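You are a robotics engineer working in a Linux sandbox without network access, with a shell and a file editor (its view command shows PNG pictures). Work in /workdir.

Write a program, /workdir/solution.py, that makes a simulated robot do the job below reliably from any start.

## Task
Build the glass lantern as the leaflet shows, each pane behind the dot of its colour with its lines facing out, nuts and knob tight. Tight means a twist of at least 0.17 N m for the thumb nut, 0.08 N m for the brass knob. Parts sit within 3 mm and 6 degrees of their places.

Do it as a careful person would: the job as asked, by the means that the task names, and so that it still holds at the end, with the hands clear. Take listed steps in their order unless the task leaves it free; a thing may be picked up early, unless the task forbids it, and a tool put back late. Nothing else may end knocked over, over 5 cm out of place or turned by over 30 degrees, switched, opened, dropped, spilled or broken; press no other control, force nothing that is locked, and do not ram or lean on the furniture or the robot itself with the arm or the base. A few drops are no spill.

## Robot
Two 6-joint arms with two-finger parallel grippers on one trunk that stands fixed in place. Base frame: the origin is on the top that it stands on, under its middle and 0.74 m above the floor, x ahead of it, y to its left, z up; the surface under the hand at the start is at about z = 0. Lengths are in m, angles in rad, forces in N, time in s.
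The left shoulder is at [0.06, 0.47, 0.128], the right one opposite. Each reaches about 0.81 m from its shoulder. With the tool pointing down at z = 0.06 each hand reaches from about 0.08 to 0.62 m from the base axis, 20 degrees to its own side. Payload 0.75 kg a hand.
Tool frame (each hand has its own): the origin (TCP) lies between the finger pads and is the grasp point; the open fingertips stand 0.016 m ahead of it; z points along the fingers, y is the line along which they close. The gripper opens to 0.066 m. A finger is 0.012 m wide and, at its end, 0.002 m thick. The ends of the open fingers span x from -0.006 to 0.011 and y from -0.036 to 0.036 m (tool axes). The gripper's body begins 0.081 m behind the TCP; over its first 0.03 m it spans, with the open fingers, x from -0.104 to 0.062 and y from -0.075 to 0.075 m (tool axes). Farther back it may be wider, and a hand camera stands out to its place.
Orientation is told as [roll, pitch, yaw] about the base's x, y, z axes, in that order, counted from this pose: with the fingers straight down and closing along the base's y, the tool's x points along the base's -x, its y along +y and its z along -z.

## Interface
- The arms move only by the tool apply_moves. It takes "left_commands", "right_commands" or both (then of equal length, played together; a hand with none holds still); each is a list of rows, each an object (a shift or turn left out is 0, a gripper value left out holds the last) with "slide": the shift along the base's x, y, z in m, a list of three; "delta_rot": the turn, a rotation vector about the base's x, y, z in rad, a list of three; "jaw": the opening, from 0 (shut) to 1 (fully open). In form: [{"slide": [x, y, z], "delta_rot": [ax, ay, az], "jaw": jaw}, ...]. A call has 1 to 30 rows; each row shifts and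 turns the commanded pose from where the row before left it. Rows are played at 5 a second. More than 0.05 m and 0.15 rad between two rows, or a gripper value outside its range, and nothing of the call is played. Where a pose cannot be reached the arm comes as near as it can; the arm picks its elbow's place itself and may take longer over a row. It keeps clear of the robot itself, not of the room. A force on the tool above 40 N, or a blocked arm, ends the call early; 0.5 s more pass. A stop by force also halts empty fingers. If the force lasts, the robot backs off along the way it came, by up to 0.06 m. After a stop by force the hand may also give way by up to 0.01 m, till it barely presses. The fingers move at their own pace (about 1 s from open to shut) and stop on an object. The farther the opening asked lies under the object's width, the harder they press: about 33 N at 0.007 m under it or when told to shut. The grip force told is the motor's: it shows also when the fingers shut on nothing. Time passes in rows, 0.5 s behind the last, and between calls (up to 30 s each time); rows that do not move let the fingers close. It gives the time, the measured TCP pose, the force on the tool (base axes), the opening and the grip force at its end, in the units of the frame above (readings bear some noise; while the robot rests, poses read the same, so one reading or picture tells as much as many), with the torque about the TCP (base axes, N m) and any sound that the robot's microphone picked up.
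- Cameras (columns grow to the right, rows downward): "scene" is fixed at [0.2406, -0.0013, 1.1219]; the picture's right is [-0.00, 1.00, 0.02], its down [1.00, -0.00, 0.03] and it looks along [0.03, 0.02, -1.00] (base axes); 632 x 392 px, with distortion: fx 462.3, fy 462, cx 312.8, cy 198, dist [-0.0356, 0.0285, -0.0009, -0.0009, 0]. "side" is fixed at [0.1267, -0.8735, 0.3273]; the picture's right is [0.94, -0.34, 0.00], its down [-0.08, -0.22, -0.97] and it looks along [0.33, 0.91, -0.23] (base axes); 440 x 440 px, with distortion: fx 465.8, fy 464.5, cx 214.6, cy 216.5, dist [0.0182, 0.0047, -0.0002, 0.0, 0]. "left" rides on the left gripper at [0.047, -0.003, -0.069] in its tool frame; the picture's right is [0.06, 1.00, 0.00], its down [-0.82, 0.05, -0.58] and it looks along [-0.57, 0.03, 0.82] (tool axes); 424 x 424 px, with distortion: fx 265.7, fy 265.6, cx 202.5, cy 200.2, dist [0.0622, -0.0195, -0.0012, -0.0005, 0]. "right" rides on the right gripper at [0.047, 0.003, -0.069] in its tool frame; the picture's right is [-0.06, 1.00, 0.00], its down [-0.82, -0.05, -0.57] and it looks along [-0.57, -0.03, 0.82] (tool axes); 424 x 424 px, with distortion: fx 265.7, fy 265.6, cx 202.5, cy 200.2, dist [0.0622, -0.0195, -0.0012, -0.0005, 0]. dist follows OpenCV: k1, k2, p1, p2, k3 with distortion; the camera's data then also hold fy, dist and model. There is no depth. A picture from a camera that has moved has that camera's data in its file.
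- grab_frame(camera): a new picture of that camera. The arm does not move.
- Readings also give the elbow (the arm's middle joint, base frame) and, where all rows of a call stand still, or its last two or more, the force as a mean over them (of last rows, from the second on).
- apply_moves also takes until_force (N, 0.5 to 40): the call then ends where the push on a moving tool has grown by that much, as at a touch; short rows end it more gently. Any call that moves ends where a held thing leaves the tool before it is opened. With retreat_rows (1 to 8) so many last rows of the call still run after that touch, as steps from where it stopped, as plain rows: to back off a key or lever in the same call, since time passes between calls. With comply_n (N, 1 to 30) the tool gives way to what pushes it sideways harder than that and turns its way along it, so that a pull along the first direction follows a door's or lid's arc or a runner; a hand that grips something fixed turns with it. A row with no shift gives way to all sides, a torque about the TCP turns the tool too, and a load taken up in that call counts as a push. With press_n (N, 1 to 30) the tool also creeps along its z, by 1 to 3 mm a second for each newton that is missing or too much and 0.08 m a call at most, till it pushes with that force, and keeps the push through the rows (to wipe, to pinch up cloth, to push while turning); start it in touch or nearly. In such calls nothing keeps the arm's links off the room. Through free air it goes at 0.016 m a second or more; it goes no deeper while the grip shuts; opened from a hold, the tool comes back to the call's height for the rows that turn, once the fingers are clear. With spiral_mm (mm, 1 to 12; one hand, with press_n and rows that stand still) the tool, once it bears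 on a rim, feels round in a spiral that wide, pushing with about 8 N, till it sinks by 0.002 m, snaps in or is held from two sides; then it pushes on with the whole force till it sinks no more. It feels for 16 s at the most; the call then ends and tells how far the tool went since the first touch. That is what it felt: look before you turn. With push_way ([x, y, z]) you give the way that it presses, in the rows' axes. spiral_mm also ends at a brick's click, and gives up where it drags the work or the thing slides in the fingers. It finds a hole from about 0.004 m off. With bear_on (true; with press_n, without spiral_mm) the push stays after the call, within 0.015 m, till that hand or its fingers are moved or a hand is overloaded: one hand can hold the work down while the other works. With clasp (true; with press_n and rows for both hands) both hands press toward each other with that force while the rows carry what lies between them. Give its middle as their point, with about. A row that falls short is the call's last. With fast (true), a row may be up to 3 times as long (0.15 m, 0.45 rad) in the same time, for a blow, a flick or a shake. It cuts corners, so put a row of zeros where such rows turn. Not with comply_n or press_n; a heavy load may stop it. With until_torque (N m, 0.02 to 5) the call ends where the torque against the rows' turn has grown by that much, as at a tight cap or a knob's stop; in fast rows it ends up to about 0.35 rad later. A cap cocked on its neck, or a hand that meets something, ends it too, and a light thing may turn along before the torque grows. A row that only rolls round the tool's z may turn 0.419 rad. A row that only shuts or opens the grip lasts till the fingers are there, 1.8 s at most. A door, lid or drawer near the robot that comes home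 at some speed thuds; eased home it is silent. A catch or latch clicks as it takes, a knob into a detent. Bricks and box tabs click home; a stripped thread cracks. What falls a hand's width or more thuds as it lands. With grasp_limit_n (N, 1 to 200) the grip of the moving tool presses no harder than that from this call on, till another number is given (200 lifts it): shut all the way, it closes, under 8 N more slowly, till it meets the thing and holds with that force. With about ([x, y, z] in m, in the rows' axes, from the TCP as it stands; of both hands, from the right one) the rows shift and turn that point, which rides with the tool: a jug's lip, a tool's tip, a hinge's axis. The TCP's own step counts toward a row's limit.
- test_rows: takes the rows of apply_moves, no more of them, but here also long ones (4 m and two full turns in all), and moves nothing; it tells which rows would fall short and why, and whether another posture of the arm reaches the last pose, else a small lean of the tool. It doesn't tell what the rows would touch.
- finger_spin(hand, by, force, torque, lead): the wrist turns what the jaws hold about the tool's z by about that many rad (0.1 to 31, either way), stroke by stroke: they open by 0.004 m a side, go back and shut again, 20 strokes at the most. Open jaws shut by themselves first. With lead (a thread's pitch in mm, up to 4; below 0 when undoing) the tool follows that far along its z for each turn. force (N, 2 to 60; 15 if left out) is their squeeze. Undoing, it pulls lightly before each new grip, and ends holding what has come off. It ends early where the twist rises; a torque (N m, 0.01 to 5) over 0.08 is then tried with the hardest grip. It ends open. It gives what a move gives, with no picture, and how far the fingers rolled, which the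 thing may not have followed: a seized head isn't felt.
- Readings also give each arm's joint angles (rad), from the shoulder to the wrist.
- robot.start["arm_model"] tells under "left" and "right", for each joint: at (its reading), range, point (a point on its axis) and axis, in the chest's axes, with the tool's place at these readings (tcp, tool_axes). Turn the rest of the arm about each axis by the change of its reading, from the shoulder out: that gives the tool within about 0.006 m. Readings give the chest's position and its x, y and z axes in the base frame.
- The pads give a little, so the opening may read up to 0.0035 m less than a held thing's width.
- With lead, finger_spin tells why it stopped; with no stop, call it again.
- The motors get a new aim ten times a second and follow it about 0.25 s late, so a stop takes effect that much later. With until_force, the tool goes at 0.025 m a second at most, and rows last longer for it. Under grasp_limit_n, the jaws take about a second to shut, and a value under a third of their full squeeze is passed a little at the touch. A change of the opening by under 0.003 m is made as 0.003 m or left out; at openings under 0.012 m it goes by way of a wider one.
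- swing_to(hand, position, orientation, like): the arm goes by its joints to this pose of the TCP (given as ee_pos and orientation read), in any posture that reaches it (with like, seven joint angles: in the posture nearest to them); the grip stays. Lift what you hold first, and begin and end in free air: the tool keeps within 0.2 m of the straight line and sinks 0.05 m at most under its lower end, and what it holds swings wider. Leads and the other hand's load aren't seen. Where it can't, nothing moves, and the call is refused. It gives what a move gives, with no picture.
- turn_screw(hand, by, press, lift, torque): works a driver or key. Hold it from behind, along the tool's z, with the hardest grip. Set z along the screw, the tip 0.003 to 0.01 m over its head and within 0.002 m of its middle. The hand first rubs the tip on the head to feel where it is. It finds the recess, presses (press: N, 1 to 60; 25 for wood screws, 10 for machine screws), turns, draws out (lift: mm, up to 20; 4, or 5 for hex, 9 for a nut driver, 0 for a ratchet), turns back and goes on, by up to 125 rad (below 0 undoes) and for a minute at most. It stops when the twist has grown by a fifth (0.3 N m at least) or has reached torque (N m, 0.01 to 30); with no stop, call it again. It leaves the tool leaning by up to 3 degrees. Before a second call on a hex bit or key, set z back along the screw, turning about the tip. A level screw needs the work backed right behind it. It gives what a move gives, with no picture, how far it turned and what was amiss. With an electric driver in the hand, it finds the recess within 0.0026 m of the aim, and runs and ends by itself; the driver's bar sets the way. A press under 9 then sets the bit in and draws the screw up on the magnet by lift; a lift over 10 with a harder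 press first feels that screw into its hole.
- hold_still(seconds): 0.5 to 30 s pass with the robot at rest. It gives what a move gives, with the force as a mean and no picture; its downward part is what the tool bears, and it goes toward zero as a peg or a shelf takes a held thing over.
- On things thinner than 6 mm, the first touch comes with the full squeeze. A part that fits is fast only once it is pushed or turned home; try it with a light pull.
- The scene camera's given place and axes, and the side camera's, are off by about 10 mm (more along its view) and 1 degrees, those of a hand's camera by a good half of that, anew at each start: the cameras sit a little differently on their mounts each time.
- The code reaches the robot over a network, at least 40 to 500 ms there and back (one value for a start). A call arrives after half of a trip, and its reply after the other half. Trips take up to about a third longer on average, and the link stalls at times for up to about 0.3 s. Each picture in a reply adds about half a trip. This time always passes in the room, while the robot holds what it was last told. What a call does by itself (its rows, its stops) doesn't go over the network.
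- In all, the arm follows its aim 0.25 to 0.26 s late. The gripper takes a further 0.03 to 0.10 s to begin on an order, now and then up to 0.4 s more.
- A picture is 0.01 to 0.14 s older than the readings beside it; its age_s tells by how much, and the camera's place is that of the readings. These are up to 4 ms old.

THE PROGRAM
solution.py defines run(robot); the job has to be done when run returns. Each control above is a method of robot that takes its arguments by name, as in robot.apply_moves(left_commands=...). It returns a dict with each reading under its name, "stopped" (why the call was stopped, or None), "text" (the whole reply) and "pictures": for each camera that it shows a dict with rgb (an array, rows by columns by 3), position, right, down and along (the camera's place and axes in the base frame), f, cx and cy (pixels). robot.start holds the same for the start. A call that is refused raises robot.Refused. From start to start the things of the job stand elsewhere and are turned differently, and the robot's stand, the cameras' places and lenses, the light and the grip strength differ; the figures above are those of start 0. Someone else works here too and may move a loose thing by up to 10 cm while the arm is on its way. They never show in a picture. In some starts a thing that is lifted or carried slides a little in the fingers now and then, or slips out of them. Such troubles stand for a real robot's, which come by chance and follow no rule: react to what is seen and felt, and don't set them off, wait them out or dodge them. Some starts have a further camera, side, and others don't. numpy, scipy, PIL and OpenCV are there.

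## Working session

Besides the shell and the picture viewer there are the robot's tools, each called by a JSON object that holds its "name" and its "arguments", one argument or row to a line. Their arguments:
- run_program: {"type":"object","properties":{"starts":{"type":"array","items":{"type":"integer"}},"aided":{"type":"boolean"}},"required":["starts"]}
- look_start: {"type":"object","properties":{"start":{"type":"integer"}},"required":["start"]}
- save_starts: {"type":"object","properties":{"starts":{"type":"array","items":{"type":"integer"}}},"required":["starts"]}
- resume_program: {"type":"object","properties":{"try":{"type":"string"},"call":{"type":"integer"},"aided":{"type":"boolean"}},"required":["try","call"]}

Start 0 reads:
time: 0.0
left_ee_pos: [0.2889, 0.0213, 0.2169]
left_orientation: [0.014, 0.007, -0.002]
left_ft_force: [-0.7, 0.6, -1.3]
left_wrist_torque: [-0.01, -0.05, 0.02]
left_gripper_width: 0.0659
left_finger_force: 0.1
left_joint angles: [1.098, 0.586, 0.0, 0.742, 0.0, 1.829, 1.096]
left_elbow: [0.1581, 0.2778, 0.3451]
right_ee_pos: [0.3831, -0.321, 0.257]
right_orientation: [-0.004, 0.011, 0.002]
right_ft_force: [0.2, -0.5, 0.3]
right_wrist_torque: [-0.03, -0.01, -0.02]
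right_gripper_width: 0.0659
right_finger_force: 0.0
right_joint angles: [0.431, -0.002, 0.0, 1.477, 0.002, 1.677, 0.429]
right_elbow: [0.114, -0.445, 0.4279]
chest position: [0.0001, 0.0001, 0.128]
chest axes: [[1.0, 0.0004, 0.0], [-0.0004, 1.0, 0.0], [0.0, 0.0, 1.0]]
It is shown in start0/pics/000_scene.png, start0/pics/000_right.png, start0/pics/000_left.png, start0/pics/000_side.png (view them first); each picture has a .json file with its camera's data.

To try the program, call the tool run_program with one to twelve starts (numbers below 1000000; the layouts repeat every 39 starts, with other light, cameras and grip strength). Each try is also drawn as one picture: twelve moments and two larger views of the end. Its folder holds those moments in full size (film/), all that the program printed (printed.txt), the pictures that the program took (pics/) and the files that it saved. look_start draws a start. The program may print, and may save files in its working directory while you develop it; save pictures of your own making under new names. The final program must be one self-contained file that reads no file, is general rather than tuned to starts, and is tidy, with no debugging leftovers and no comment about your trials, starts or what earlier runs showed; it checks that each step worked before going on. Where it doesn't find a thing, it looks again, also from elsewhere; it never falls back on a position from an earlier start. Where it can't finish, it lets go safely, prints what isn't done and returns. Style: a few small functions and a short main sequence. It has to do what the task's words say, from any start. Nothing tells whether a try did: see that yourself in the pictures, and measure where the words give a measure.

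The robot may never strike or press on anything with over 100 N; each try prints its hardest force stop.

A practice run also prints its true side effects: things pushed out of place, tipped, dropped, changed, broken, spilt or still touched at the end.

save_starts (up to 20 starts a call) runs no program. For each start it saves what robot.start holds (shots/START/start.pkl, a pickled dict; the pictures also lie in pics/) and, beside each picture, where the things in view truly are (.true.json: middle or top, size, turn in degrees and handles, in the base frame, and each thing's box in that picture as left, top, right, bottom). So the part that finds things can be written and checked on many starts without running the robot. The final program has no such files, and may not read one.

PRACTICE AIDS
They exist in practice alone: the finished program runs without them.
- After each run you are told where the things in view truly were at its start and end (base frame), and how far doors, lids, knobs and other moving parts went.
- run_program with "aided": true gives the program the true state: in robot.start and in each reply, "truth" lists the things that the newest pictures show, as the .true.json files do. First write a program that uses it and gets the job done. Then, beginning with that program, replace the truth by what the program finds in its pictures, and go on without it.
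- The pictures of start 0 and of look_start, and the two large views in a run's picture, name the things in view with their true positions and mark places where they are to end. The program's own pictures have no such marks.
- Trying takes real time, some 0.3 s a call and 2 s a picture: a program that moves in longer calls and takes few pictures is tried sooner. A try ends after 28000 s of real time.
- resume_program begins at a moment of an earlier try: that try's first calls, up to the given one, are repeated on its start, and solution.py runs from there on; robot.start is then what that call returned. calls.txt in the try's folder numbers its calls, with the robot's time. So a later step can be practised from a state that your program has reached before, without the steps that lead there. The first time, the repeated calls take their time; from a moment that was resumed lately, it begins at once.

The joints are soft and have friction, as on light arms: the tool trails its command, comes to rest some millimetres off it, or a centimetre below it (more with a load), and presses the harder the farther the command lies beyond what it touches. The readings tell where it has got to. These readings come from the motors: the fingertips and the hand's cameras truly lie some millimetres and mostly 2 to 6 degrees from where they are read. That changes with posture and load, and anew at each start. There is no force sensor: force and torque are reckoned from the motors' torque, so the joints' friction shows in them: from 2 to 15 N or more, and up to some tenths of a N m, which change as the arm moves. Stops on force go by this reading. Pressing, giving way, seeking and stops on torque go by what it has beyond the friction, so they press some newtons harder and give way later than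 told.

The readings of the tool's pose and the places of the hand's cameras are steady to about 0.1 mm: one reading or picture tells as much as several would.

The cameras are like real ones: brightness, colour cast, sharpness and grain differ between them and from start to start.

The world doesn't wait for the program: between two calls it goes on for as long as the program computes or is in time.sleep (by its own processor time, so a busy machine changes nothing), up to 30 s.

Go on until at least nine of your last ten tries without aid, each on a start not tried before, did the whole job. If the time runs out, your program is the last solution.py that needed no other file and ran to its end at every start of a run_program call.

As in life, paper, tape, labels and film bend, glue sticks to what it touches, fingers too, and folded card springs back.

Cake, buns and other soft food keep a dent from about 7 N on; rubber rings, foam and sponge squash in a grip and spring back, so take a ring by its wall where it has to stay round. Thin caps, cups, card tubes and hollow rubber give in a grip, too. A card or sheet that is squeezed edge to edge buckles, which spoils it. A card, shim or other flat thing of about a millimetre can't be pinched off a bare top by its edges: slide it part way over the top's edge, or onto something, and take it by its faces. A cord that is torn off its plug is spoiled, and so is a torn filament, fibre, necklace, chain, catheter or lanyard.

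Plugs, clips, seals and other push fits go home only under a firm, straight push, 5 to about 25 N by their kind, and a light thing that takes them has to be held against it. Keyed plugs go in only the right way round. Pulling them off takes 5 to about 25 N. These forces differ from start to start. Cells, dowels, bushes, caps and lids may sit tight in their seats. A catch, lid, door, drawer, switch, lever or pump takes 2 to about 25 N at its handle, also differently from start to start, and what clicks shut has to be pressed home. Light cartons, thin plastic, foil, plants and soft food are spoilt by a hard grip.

```bash
cd /workdir; ls -laR . | head -60; nproc; free -g; python3 -c "import sys,cv2,numpy,scipy;print(sys.version,cv2.__version__,numpy.__version__,scipy.__version__)"
```

```text
.:
total 16
drwxr-xr-x  4 agent agent 4096 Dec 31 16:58 .
drwxr-xr-x 22 root  root  4096 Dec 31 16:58 ..
drwxr-xr-x  2 agent agent 4096 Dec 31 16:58 pics
drwxr-xr-x  3 agent agent 4096 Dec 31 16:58 start0

./pics:
total 8
drwxr-xr-x 2 agent agent 4096 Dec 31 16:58 .
drwxr-xr-x 4 agent agent 4096 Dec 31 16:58 ..

./start0:
total 12
drwxr-xr-x 3 agent agent 4096 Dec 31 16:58 .
drwxr-xr-x 4 agent agent 4096 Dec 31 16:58 ..
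drwxr-xr-x 2 agent agent 4096 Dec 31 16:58 pics

./start0/pics:
total 1120
drwxr-xr-x 2 agent agent   4096 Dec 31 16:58 .
drwxr-xr-x 3 agent agent   4096 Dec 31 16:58 ..
-rw-r--r-- 1 agent agent    278 Jan  1  1970 000_left.json
-rw-r--r-- 1 agent agent 235190 Jan  1  1970 000_left.png
-rw-r--r-- 1 agent agent    281 Jan  1  1970 000_right.json
-rw-r--r-- 1 agent agent 249525 Jan  1  1970 000_right.png
-rw-r--r-- 1 agent agent    278 Jan  1  1970 000_scene.json
-rw-r--r-- 1 agent agent 342886 Jan  1  1970 000_scene.png
-rw-r--r-- 1 agent agent    274 Jan  1  1970 000_side.json
-rw-r--r-- 1 agent agent 289691 Jan  1  1970 000_side.png
2
               total        used        free      shared  buff/cache   available
Mem:               3           0           3           0           0           3
Swap:              0           0           0
3.13.15 (main, Aug  5 2026, 12:25:43) [GCC 15.3.0] 4.12.0 2.3.5 1.16.1
```

View /workdir/start0/pics/000_scene.png

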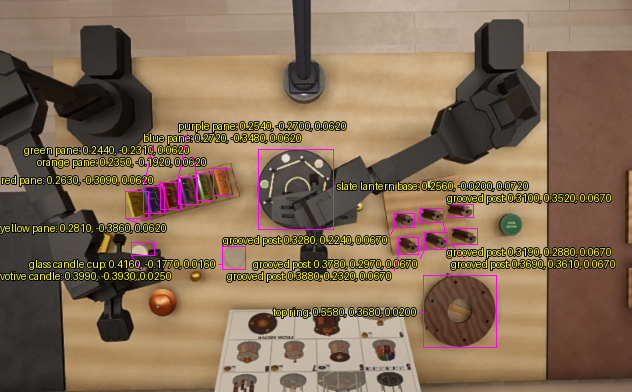

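View /workdir/start0/pics/000_right.png

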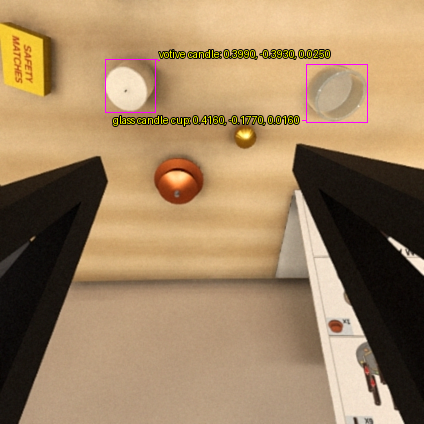

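View /workdir/start0/pics/000_left.png

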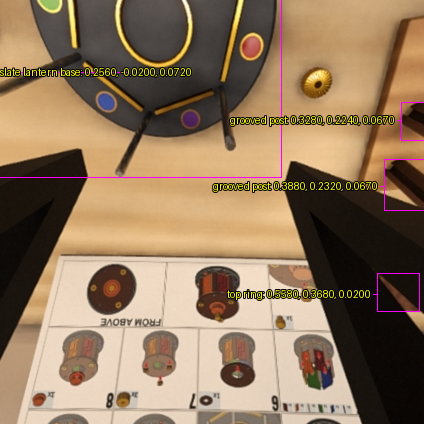

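View /workdir/start0/pics/000_side.png

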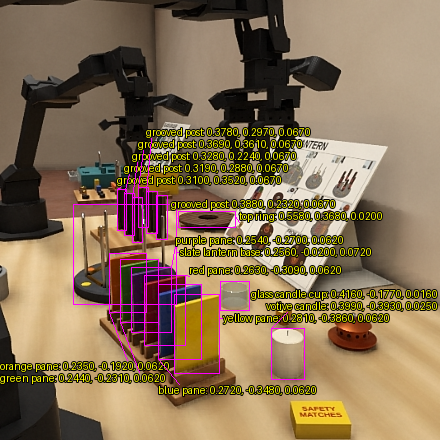

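{"name": "save_starts", "arguments": {
  "starts": [0,1,2,3,4,5,6,7,8,9,10,11,12,13,14,15,16,17,18,19]
}}

```text
shots/0: start.pkl, pics/000_scene.true.json, pics/000_right.true.json, pics/000_left.true.json, pics/000_side.true.json
shots/1: start.pkl, pics/000_scene.true.json, pics/000_right.true.json, pics/000_left.true.json, pics/000_side.true.json
shots/2: start.pkl, pics/000_scene.true.json, pics/000_right.true.json, pics/000_left.true.json, pics/000_side.true.json
shots/3: start.pkl, pics/000_scene.true.json, pics/000_right.true.json, pics/000_left.true.json, pics/000_side.true.json
shots/4: start.pkl, pics/000_scene.true.json, pics/000_right.true.json, pics/000_left.true.json, pics/000_side.true.json
shots/5: start.pkl, pics/000_scene.true.json, pics/000_right.true.json, pics/000_left.true.json, pics/000_side.true.json
shots/6: start.pkl, pics/000_scene.true.json, pics/000_right.true.json, pics/000_left.true.json, pics/000_side.true.json
shots/7: start.pkl, pics/000_scene.true.json, pics/000_right.true.json, pics/000_left.true.json, pics/000_side.true.json
shots/8: start.pkl, pics/000_scene.true.json, pics/000_right.true.json, pics/000_left.true.json, pics/000_side.true.json
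shots/9: start.pkl, pics/000_scene.true.json, pics/000_right.true.json, pics/000_left.true.json, pics/000_side.true.json
shots/10: start.pkl, pics/000_scene.true.json, pics/000_right.true.json, pics/000_left.true.json, pics/000_side.true.json
shots/11: start.pkl, pics/000_scene.true.json, pics/000_right.true.json, pics/000_left.true.json, pics/000_side.true.json
shots/12: start.pkl, pics/000_scene.true.json, pics/000_right.true.json, pics/000_left.true.json, pics/000_side.true.json
shots/13: start.pkl, pics/000_scene.true.json, pics/000_right.true.json, pics/000_left.true.json, pics/000_side.true.json
shots/14: start.pkl, pics/000_scene.true.json, pics/000_right.true.json, pics/000_left.true.json, pics/000_side.true.json
shots/15: start.pkl, pics/000_scene.true.json, pics/000_right.true.json, pics/000_left.true.json, pics/000_side.true.json
shots/16: start.pkl, pics/000_scene.true.json, pics/000_right.true.json, pics/000_left.true.json, pics/000_side.true.json
shots/17: start.pkl, pics/000_scene.true.json, pics/000_right.true.json, pics/000_left.true.json, pics/000_side.true.json
shots/18: start.pkl, pics/000_scene.true.json, pics/000_right.true.json, pics/000_left.true.json, pics/000_side.true.json
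shots/19: start.pkl, pics/000_scene.true.json, pics/000_right.true.json, pics/000_left.true.json, pics/000_side.true.json
```

```bash
cd /workdir; cat start0/pics/*.json; ls -R shots | head -40
```

```text
{"position": [0.2437, 0.0178, 0.2845], "right": [-0.0578, 0.9983, 0.0128], "down": [0.8213, 0.0403, 0.5692], "along": [0.5677, 0.0434, -0.8221], "f": 265.7, "cx": 202.5, "cy": 200.2, "fy": 265.6, "dist": [0.0622, -0.0195, -0.0012, -0.0005, 0], "model": "radial", "age_s": 0.122}{"position": [0.3363, -0.3177, 0.3255], "right": [0.0587, 0.9982, -0.0054], "down": [0.8233, -0.0453, 0.5658], "along": [0.5646, -0.0376, -0.8245], "f": 265.7, "cx": 202.5, "cy": 200.2, "fy": 265.6, "dist": [0.0622, -0.0195, -0.0012, -0.0005, 0], "model": "radial", "age_s": 0.121}{"position": [0.2406, -0.0013, 1.1219], "right": [-0.0004, 0.9998, 0.021], "down": [0.9997, -0.0002, 0.0262], "along": [0.0262, 0.021, -0.9994], "f": 462.3, "cx": 312.8, "cy": 198.0, "fy": 462.0, "dist": [-0.0356, 0.0285, -0.0009, -0.0009, 0], "model": "radial", "age_s": 0.129}{"position": [0.1267, -0.8735, 0.3273], "right": [0.9391, -0.3436, 0.0], "down": [-0.0802, -0.2192, -0.9724], "along": [0.3341, 0.9132, -0.2334], "f": 465.8, "cx": 214.6, "cy": 216.5, "fy": 464.5, "dist": [0.0182, 0.0047, -0.0002, 0.0, 0], "model": "radial", "age_s": 0.142}shots:
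0
1
10
11
12
13
14
15
16
17
18
19
2
3
4
5
6
7
8
9

shots/0:
pics
start.pkl

shots/0/pics:
000_left.json
000_left.png
000_left.true.json
000_right.json
000_right.png
000_right.true.json
000_scene.json
000_scene.png
000_scene.true.json
000_side.json
000_side.png
000_side.true.json
```

```bash
cd /workdir; cat shots/0/pics/000_scene.true.json; echo; python3 -c "
import pickle
s=pickle.load(open('shots/0/start.pkl','rb'))
for k,v in s.items():
    if k=='pictures':
        for c,p in v.items(): print(c,{a:(b if a!='rgb' else b.shape) for a,b in p.items()})
    else: print(k,repr(v))
"; for i in $(seq 0 19); do echo $i; python3 - <<EOF
import json,glob
names=set()
for f in glob.glob('shots/$i/pics/*.true.json'):
    d=json.load(open(f))
    L=d if isinstance(d,list) else d.get('things',d)
    for t in L: names.add(t['name'] if isinstance(t,dict) else t)
print(sorted(names))
EOF
done
```

```text
{"time_s": 0.0, "things": [{"name": "slate lantern base", "centre": [0.256, -0.02, 0.072], "size": [0.19, 0.19, 0.143], "yaw": 170.0, "tilt": 0, "foot_top_z": [0.0, 0.143], "box": [258, 149, 333, 229]}, {"name": "grooved post", "centre": [0.31, 0.352, 0.067], "size": [0.024, 0.024, 0.106], "yaw": 8.0, "tilt": 0, "foot_top_z": [0.014, 0.12], "box": [447, 204, 473, 217]}, {"name": "grooved post", "centre": [0.319, 0.288, 0.067], "size": [0.024, 0.024, 0.106], "yaw": 8.0, "tilt": 0, "foot_top_z": [0.014, 0.12], "box": [420, 208, 443, 222]}, {"name": "grooved post", "centre": [0.328, 0.224, 0.067], "size": [0.024, 0.024, 0.106], "yaw": 8.0, "tilt": 0, "foot_top_z": [0.014, 0.12], "box": [394, 213, 414, 227]}, {"name": "grooved post", "centre": [0.369, 0.361, 0.067], "size": [0.024, 0.024, 0.106], "yaw": 8.0, "tilt": 0, "foot_top_z": [0.014, 0.12], "box": [451, 228, 477, 244]}, {"name": "grooved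 post", "centre": [0.378, 0.297, 0.067], "size": [0.024, 0.024, 0.106], "yaw": 8.0, "tilt": 0, "foot_top_z": [0.014, 0.12], "box": [424, 232, 447, 249]}, {"name": "grooved post", "centre": [0.388, 0.232, 0.067], "size": [0.024, 0.024, 0.106], "yaw": 8.0, "tilt": 0, "foot_top_z": [0.014, 0.12], "box": [398, 237, 418, 254]}, {"name": "red pane", "centre": [0.263, -0.309, 0.062], "size": [0.058, 0.006, 0.1], "yaw": -167.0, "tilt": 0, "foot_top_z": [0.012, 0.112], "box": [160, 182, 180, 209]}, {"name": "orange pane", "centre": [0.235, -0.192, 0.062], "size": [0.058, 0.006, 0.1], "yaw": -167.0, "tilt": 0, "foot_top_z": [0.012, 0.112], "box": [213, 168, 229, 195]}, {"name": "yellow pane", "centre": [0.281, -0.386, 0.062], "size": [0.058, 0.006, 0.1], "yaw": -167.0, "tilt": 0, "foot_top_z": [0.012, 0.112], "box": [125, 191, 148, 218]}, {"name": "green pane", "centre": [0.244, -0.231, 0.062], "size": [0.058, 0.006, 0.1], "yaw": -167.0, "tilt": 0, "foot_top_z": [0.012, 0.112], "box": [196, 173, 213, 200]}, {"name": "blue pane", "centre": [0.272, -0.348, 0.062], "size": [0.058, 0.006, 0.1], "yaw": -167.0, "tilt": 0, "foot_top_z": [0.012, 0.112], "box": [143, 186, 164, 213]}, {"name": "purple pane", "centre": [0.254, -0.27, 0.062], "size": [0.058, 0.006, 0.1], "yaw": -167.0, "tilt": 0, "foot_top_z": [0.012, 0.112], "box": [178, 177, 197, 204]}, {"name": "glass candle cup", "centre": [0.416, -0.177, 0.016], "size": [0.05, 0.05, 0.032], "yaw": -16.0, "tilt": 0, "foot_top_z": [0.0, 0.032], "box": [222, 246, 245, 269]}, {"name": "votive candle", "centre": [0.399, -0.393, 0.025], "size": [0.04, 0.039, 0.05], "yaw": 49.0, "tilt": 0, "foot_top_z": [0.0, 0.05], "box": [131, 242, 154, 255]}, {"name": "top ring", "centre": [0.558, 0.368, 0.02], "size": [0.176, 0.176, 0.008], "yaw": -112.0, "tilt":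 0, "foot_top_z": [0.016, 0.024], "box": [423, 275, 496, 347]}]}
stopped None
text 'time: 0.0\nleft_ee_pos: [0.2889, 0.0213, 0.2169]\nleft_orientation: [0.014, 0.007, -0.002]\nleft_ft_force: [-0.7, 0.6, -1.3]\nleft_wrist_torque: [-0.01, -0.05, 0.02]\nleft_gripper_width: 0.0659\nleft_finger_force: 0.1\nleft_joint angles: [1.098, 0.586, 0.0, 0.742, 0.0, 1.829, 1.096]\nleft_elbow: [0.1581, 0.2778, 0.3451]\nright_ee_pos: [0.3831, -0.321, 0.257]\nright_orientation: [-0.004, 0.011, 0.002]\nright_ft_force: [0.2, -0.5, 0.3]\nright_wrist_torque: [-0.03, -0.01, -0.02]\nright_gripper_width: 0.0659\nright_finger_force: 0.0\nright_joint angles: [0.431, -0.002, 0.0, 1.477, 0.002, 1.677, 0.429]\nright_elbow: [0.114, -0.445, 0.4279]\nchest position: [0.0001, 0.0001, 0.128]\nchest axes: [[1.0, 0.0004, 0.0], [-0.0004, 1.0, 0.0], [0.0, 0.0, 1.0]]'
time 0.0
left_ee_pos [0.2889, 0.0213, 0.2169]
left_orientation [0.014, 0.007, -0.002]
left_ft_force [-0.7, 0.6, -1.3]
left_wrist_torque [-0.01, -0.05, 0.02]
left_gripper_width 0.0659
left_finger_force 0.1
left_joint angles [1.098, 0.586, 0.0, 0.742, 0.0, 1.829, 1.096]
left_elbow [0.1581, 0.2778, 0.3451]
right_ee_pos [0.3831, -0.321, 0.257]
right_orientation [-0.004, 0.011, 0.002]
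right_ft_force [0.2, -0.5, 0.3]
right_wrist_torque [-0.03, -0.01, -0.02]
right_gripper_width 0.0659
right_finger_force 0.0
right_joint angles [0.431, -0.002, 0.0, 1.477, 0.002, 1.677, 0.429]
right_elbow [0.114, -0.445, 0.4279]
chest position [0.0001, 0.0001, 0.128]
chest axes [[1.0, 0.0004, 0.0], [-0.0004, 1.0, 0.0], [0.0, 0.0, 1.0]]
scene {'position': array([ 0.2406, -0.0013,  1.1219]), 'right': array([-4.000e-04,  9.998e-01,  2.100e-02]), 'down': array([ 9.997e-01, -2.000e-04,  2.620e-02]), 'along': array([ 0.0262,  0.021 , -0.9994]), 'f': 462.3, 'cx': 312.8, 'cy': 198.0, 'fy': 462.0, 'dist': array([-0.0356,  0.0285, -0.0009, -0.0009,  0.    ]), 'model': 'radial', 'age_s': 0.129, 'rgb': (392, 632, 3)}
right {'position': array([ 0.3363, -0.3177,  0.3255]), 'right': array([ 0.0587,  0.9982, -0.0054]), 'down': array([ 0.8233, -0.0453,  0.5658]), 'along': array([ 0.5646, -0.0376, -0.8245]), 'f': 265.7, 'cx': 202.5, 'cy': 200.2, 'fy': 265.6, 'dist': array([ 0.0622, -0.0195, -0.0012, -0.0005,  0.    ]), 'model': 'radial', 'age_s': 0.121, 'rgb': (424, 424, 3)}
left {'position': array([0.2437, 0.0178, 0.2845]), 'right': array([-0.0578,  0.9983,  0.0128]), 'down': array([0.8213, 0.0403, 0.5692]), 'along': array([ 0.5677,  0.0434, -0.8221]), 'f': 265.7, 'cx': 202.5, 'cy': 200.2, 'fy': 265.6, 'dist': array([ 0.0622, -0.0195, -0.0012, -0.0005,  0.    ]), 'model': 'radial', 'age_s': 0.122, 'rgb': (424, 424, 3)}
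side {'position': array([ 0.1267, -0.8735,  0.3273]), 'right': array([ 0.9391, -0.3436,  0.    ]), 'down': array([-0.0802, -0.2192, -0.9724]), 'along': array([ 0.3341,  0.9132, -0.2334]), 'f': 465.8, 'cx': 214.6, 'cy': 216.5, 'fy': 464.5, 'dist': array([ 0.0182,  0.0047, -0.0002,  0.    ,  0.    ]), 'model': 'radial', 'age_s': 0.142, 'rgb': (440, 440, 3)}
arm_model {'left': {'at': [1.09851, 0.58713, 0.0, 0.74159, 0.0007, 1.82858, 1.09659], 'range': [[-3.05433, 3.05433], [-1.81514, 1.22173], [0.0, 0.0], [0.03491, 3.10669], [-3.05433, 3.05433], [-1.8326, 2.19911], [-3.05433, 3.05433]], 'point': [[0.06, 0.47, -0.048], [0.06, 0.47, 0.0], [0.06, 0.47, 0.0], [0.1581, 0.2778, 0.2168], [0.2465, 0.1049, 0.2648], [0.2906, 0.0185, 0.2887], [0.2898, 0.0199, 0.184]], 'axis': [[0.0, 0.0, -1.0], [0.8906, 0.4549, 0.0], [0.0, 0.0, 0.0], [0.8906, 0.4549, 0.0], [-0.4416, 0.8646, -0.2397], [0.8906, 0.4547, -0.0006], [0.0076, -0.0136, 0.9999]], 'slides': [False, False, False, False, False, False, False], 'tcp': [0.2892, 0.0212, 0.089], 'tool_axes': [[-1.0, 0.0013, 0.0069], [0.0014, 0.9999, 0.0136], [-0.0069, 0.0136, -0.9999]]}, 'right': {'at': [0.43145, -0.00105, 0.0, 1.47655, 0.00157, 1.67779, 0.42918], 'range': [[-3.05433, 3.05433], [-1.81514, 1.22173], [0.0, 0.0], [0.03491, 3.10669], [-3.05433, 3.05433], [-1.8326, 2.19911], [-3.05433, 3.05433]], 'point': [[0.06, -0.47, -0.048], [0.06, -0.47, 0.0], [0.06, -0.47, 0.0], [0.1138, -0.4452, 0.3001], [0.2947, -0.362, 0.3191], [0.3851, -0.3203, 0.3286], [0.3839, -0.3207, 0.2239]], 'axis': [[0.0, 0.0, 1.0], [-0.4182, 0.9083, 0.0], [0.0, 0.0, 0.0], [-0.4182, 0.9083, 0.0], [0.9042, 0.4163, 0.0951], [-0.4184, 0.9083, 0.0016], [-0.0113, -0.0035, -0.9999]], 'slides': [False, False, False, False, False, False, False], 'tcp': [0.3829, -0.321, 0.1289], 'tool_axes':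 [[-0.9999, -0.0016, 0.0105], [-0.0016, 1.0, -0.0035], [-0.0105, -0.0035, -0.9999]]}}
0
['blue pane', 'glass candle cup', 'green pane', 'grooved post', 'orange pane', 'purple pane', 'red pane', 'slate lantern base', 'top ring', 'votive candle', 'yellow pane']
1
['blue pane', 'glass candle cup', 'green pane', 'grooved post', 'orange pane', 'purple pane', 'red pane', 'slate lantern base', 'top ring', 'votive candle', 'yellow pane']
2
['blue pane', 'glass candle cup', 'green pane', 'grooved post', 'orange pane', 'purple pane', 'red pane', 'slate lantern base', 'top ring', 'votive candle', 'yellow pane']
3
['blue pane', 'glass candle cup', 'green pane', 'grooved post', 'orange pane', 'purple pane', 'red pane', 'slate lantern base', 'top ring', 'votive candle', 'yellow pane']
4
['blue pane', 'glass candle cup', 'green pane', 'grooved post', 'orange pane', 'purple pane', 'red pane', 'slate lantern base', 'top ring', 'votive candle', 'yellow pane']
5
['blue pane', 'glass candle cup', 'green pane', 'grooved post', 'orange pane', 'purple pane', 'red pane', 'slate lantern base', 'top ring', 'votive candle', 'yellow pane']
6
['blue pane', 'glass candle cup', 'green pane', 'grooved post', 'orange pane', 'purple pane', 'red pane', 'slate lantern base', 'top ring', 'votive candle', 'yellow pane']
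7
['blue pane', 'glass candle cup', 'green pane', 'grooved post', 'orange pane', 'purple pane', 'red pane', 'slate lantern base', 'top ring', 'votive candle', 'yellow pane']
8
['blue pane', 'glass candle cup', 'green pane', 'grooved post', 'orange pane', 'purple pane', 'red pane', 'slate lantern base', 'top ring', 'votive candle', 'yellow pane']
9
['blue pane', 'glass candle cup', 'green pane', 'grooved post', 'orange pane', 'purple pane', 'red pane', 'slate lantern base', 'top ring', 'votive candle', 'yellow pane']
10
['blue pane', 'glass candle cup', 'green pane', 'grooved post', 'orange pane', 'purple pane', 'red pane', 'slate lantern base', 'top ring', 'votive candle', 'yellow pane']
11
['blue pane', 'glass candle cup', 'green pane', 'grooved post', 'orange pane', 'purple pane', 'red pane', 'slate lantern base', 'top ring', 'votive candle', 'yellow pane']
12
['blue pane', 'glass candle cup', 'green pane', 'grooved post', 'orange pane', 'purple pane', 'red pane', 'slate lantern base', 'top ring', 'votive candle', 'yellow pane']
13
['blue pane', 'glass candle cup', 'green pane', 'grooved post', 'orange pane', 'purple pane', 'red pane', 'slate lantern base', 'top ring', 'votive candle', 'yellow pane']
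14
['blue pane', 'glass candle cup', 'green pane', 'grooved post', 'orange pane', 'purple pane', 'red pane', 'slate lantern base', 'top ring', 'votive candle', 'yellow pane']
15
['blue pane', 'glass candle cup', 'green pane', 'grooved post', 'orange pane', 'purple pane', 'red pane', 'slate lantern base', 'top ring', 'votive candle', 'yellow pane']
16
['blue pane', 'glass candle cup', 'green pane', 'grooved post', 'orange pane', 'purple pane', 'red pane', 'slate lantern base', 'top ring', 'votive candle', 'yellow pane']
17
['blue pane', 'glass candle cup', 'green pane', 'grooved post', 'orange pane', 'purple pane', 'red pane', 'slate lantern base', 'top ring', 'votive candle', 'yellow pane']
18
['blue pane', 'glass candle cup', 'green pane', 'grooved post', 'orange pane', 'purple pane', 'red pane', 'slate lantern base', 'top ring', 'votive candle', 'yellow pane']
19
['blue pane', 'glass candle cup', 'green pane', 'grooved post', 'orange pane', 'purple pane', 'red pane', 'slate lantern base', 'top ring', 'votive candle', 'yellow pane']
```

{"name": "save_starts", "arguments": {
  "starts": [20,21,22,23,24,25,26,27,28,29,30,31,32,33,34,35,36,37,38]
}}

```text
shots/20: start.pkl, pics/000_scene.true.json, pics/000_right.true.json, pics/000_left.true.json, pics/000_side.true.json
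shots/21: start.pkl, pics/000_scene.true.json, pics/000_right.true.json, pics/000_left.true.json, pics/000_side.true.json
shots/22: start.pkl, pics/000_scene.true.json, pics/000_right.true.json, pics/000_left.true.json, pics/000_side.true.json
shots/23: start.pkl, pics/000_scene.true.json, pics/000_right.true.json, pics/000_left.true.json, pics/000_side.true.json
shots/24: start.pkl, pics/000_scene.true.json, pics/000_right.true.json, pics/000_left.true.json, pics/000_side.true.json
shots/25: start.pkl, pics/000_scene.true.json, pics/000_right.true.json, pics/000_left.true.json, pics/000_side.true.json
shots/26: start.pkl, pics/000_scene.true.json, pics/000_right.true.json, pics/000_left.true.json, pics/000_side.true.json
shots/27: start.pkl, pics/000_scene.true.json, pics/000_right.true.json, pics/000_left.true.json, pics/000_side.true.json
shots/28: start.pkl, pics/000_scene.true.json, pics/000_right.true.json, pics/000_left.true.json, pics/000_side.true.json
shots/29: start.pkl, pics/000_scene.true.json, pics/000_right.true.json, pics/000_left.true.json, pics/000_side.true.json
shots/30: start.pkl, pics/000_scene.true.json, pics/000_right.true.json, pics/000_left.true.json, pics/000_side.true.json
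shots/31: start.pkl, pics/000_scene.true.json, pics/000_right.true.json, pics/000_left.true.json, pics/000_side.true.json
shots/32: start.pkl, pics/000_scene.true.json, pics/000_right.true.json, pics/000_left.true.json, pics/000_side.true.json
shots/33: start.pkl, pics/000_scene.true.json, pics/000_right.true.json, pics/000_left.true.json, pics/000_side.true.json
shots/34: start.pkl, pics/000_scene.true.json, pics/000_right.true.json, pics/000_left.true.json, pics/000_side.true.json
shots/35: start.pkl, pics/000_scene.true.json, pics/000_right.true.json, pics/000_left.true.json, pics/000_side.true.json
shots/36: start.pkl, pics/000_scene.true.json, pics/000_right.true.json, pics/000_left.true.json, pics/000_side.true.json
shots/37: start.pkl, pics/000_scene.true.json, pics/000_right.true.json, pics/000_left.true.json, pics/000_side.true.json
shots/38: start.pkl, pics/000_scene.true.json, pics/000_right.true.json, pics/000_left.true.json, pics/000_side.true.json
```

```bash
cd /workdir; mkdir -p tmp; cat > tools.py <<'EOF'
import cv2, numpy as np, glob, json, pickle
def montage(files, out, cols=3, scale=1.0, crop=None, labels=None):
    ims=[]
    for i,f in enumerate(files):
        im=cv2.imread(f) if isinstance(f,str) else f.copy()
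        if crop: im=im[crop[1]:crop[3],crop[0]:crop[2]]
        if scale!=1: im=cv2.resize(im,None,fx=scale,fy=scale,interpolation=cv2.INTER_CUBIC if scale>1 else cv2.INTER_AREA)
        im=np.ascontiguousarray(im)
        lab=labels[i] if labels else (f.split('/')[-1] if isinstance(f,str) else str(i))
        cv2.putText(im,str(lab),(3,14),0,0.5,(0,0,0),3); cv2.putText(im,str(lab),(3,14),0,0.5,(0,255,255),1)
        ims.append(im)
    h=max(i.shape[0] for i in ims); w=max(i.shape[1] for i in ims)
    rows=(len(ims)+cols-1)//cols
    M=np.zeros((rows*h,cols*w,3),np.uint8)
    for k,im in enumerate(ims):
        r,c=divmod(k,cols); M[r*h:r*h+im.shape[0],c*w:c*w+im.shape[1]]=im
    cv2.imwrite(out,M)
EOF
python3 -c "
from tools import *
montage([f'shots/{i}/pics/000_scene.png' for i in range(12)],'tmp/m1.png',3,1.0,labels=list(range(12)))
montage(['shots/0/pics/000_left.png','shots/0/pics/000_side.png'],'tmp/m2.png',2,2.2)
"
```

```text
(no output)
```

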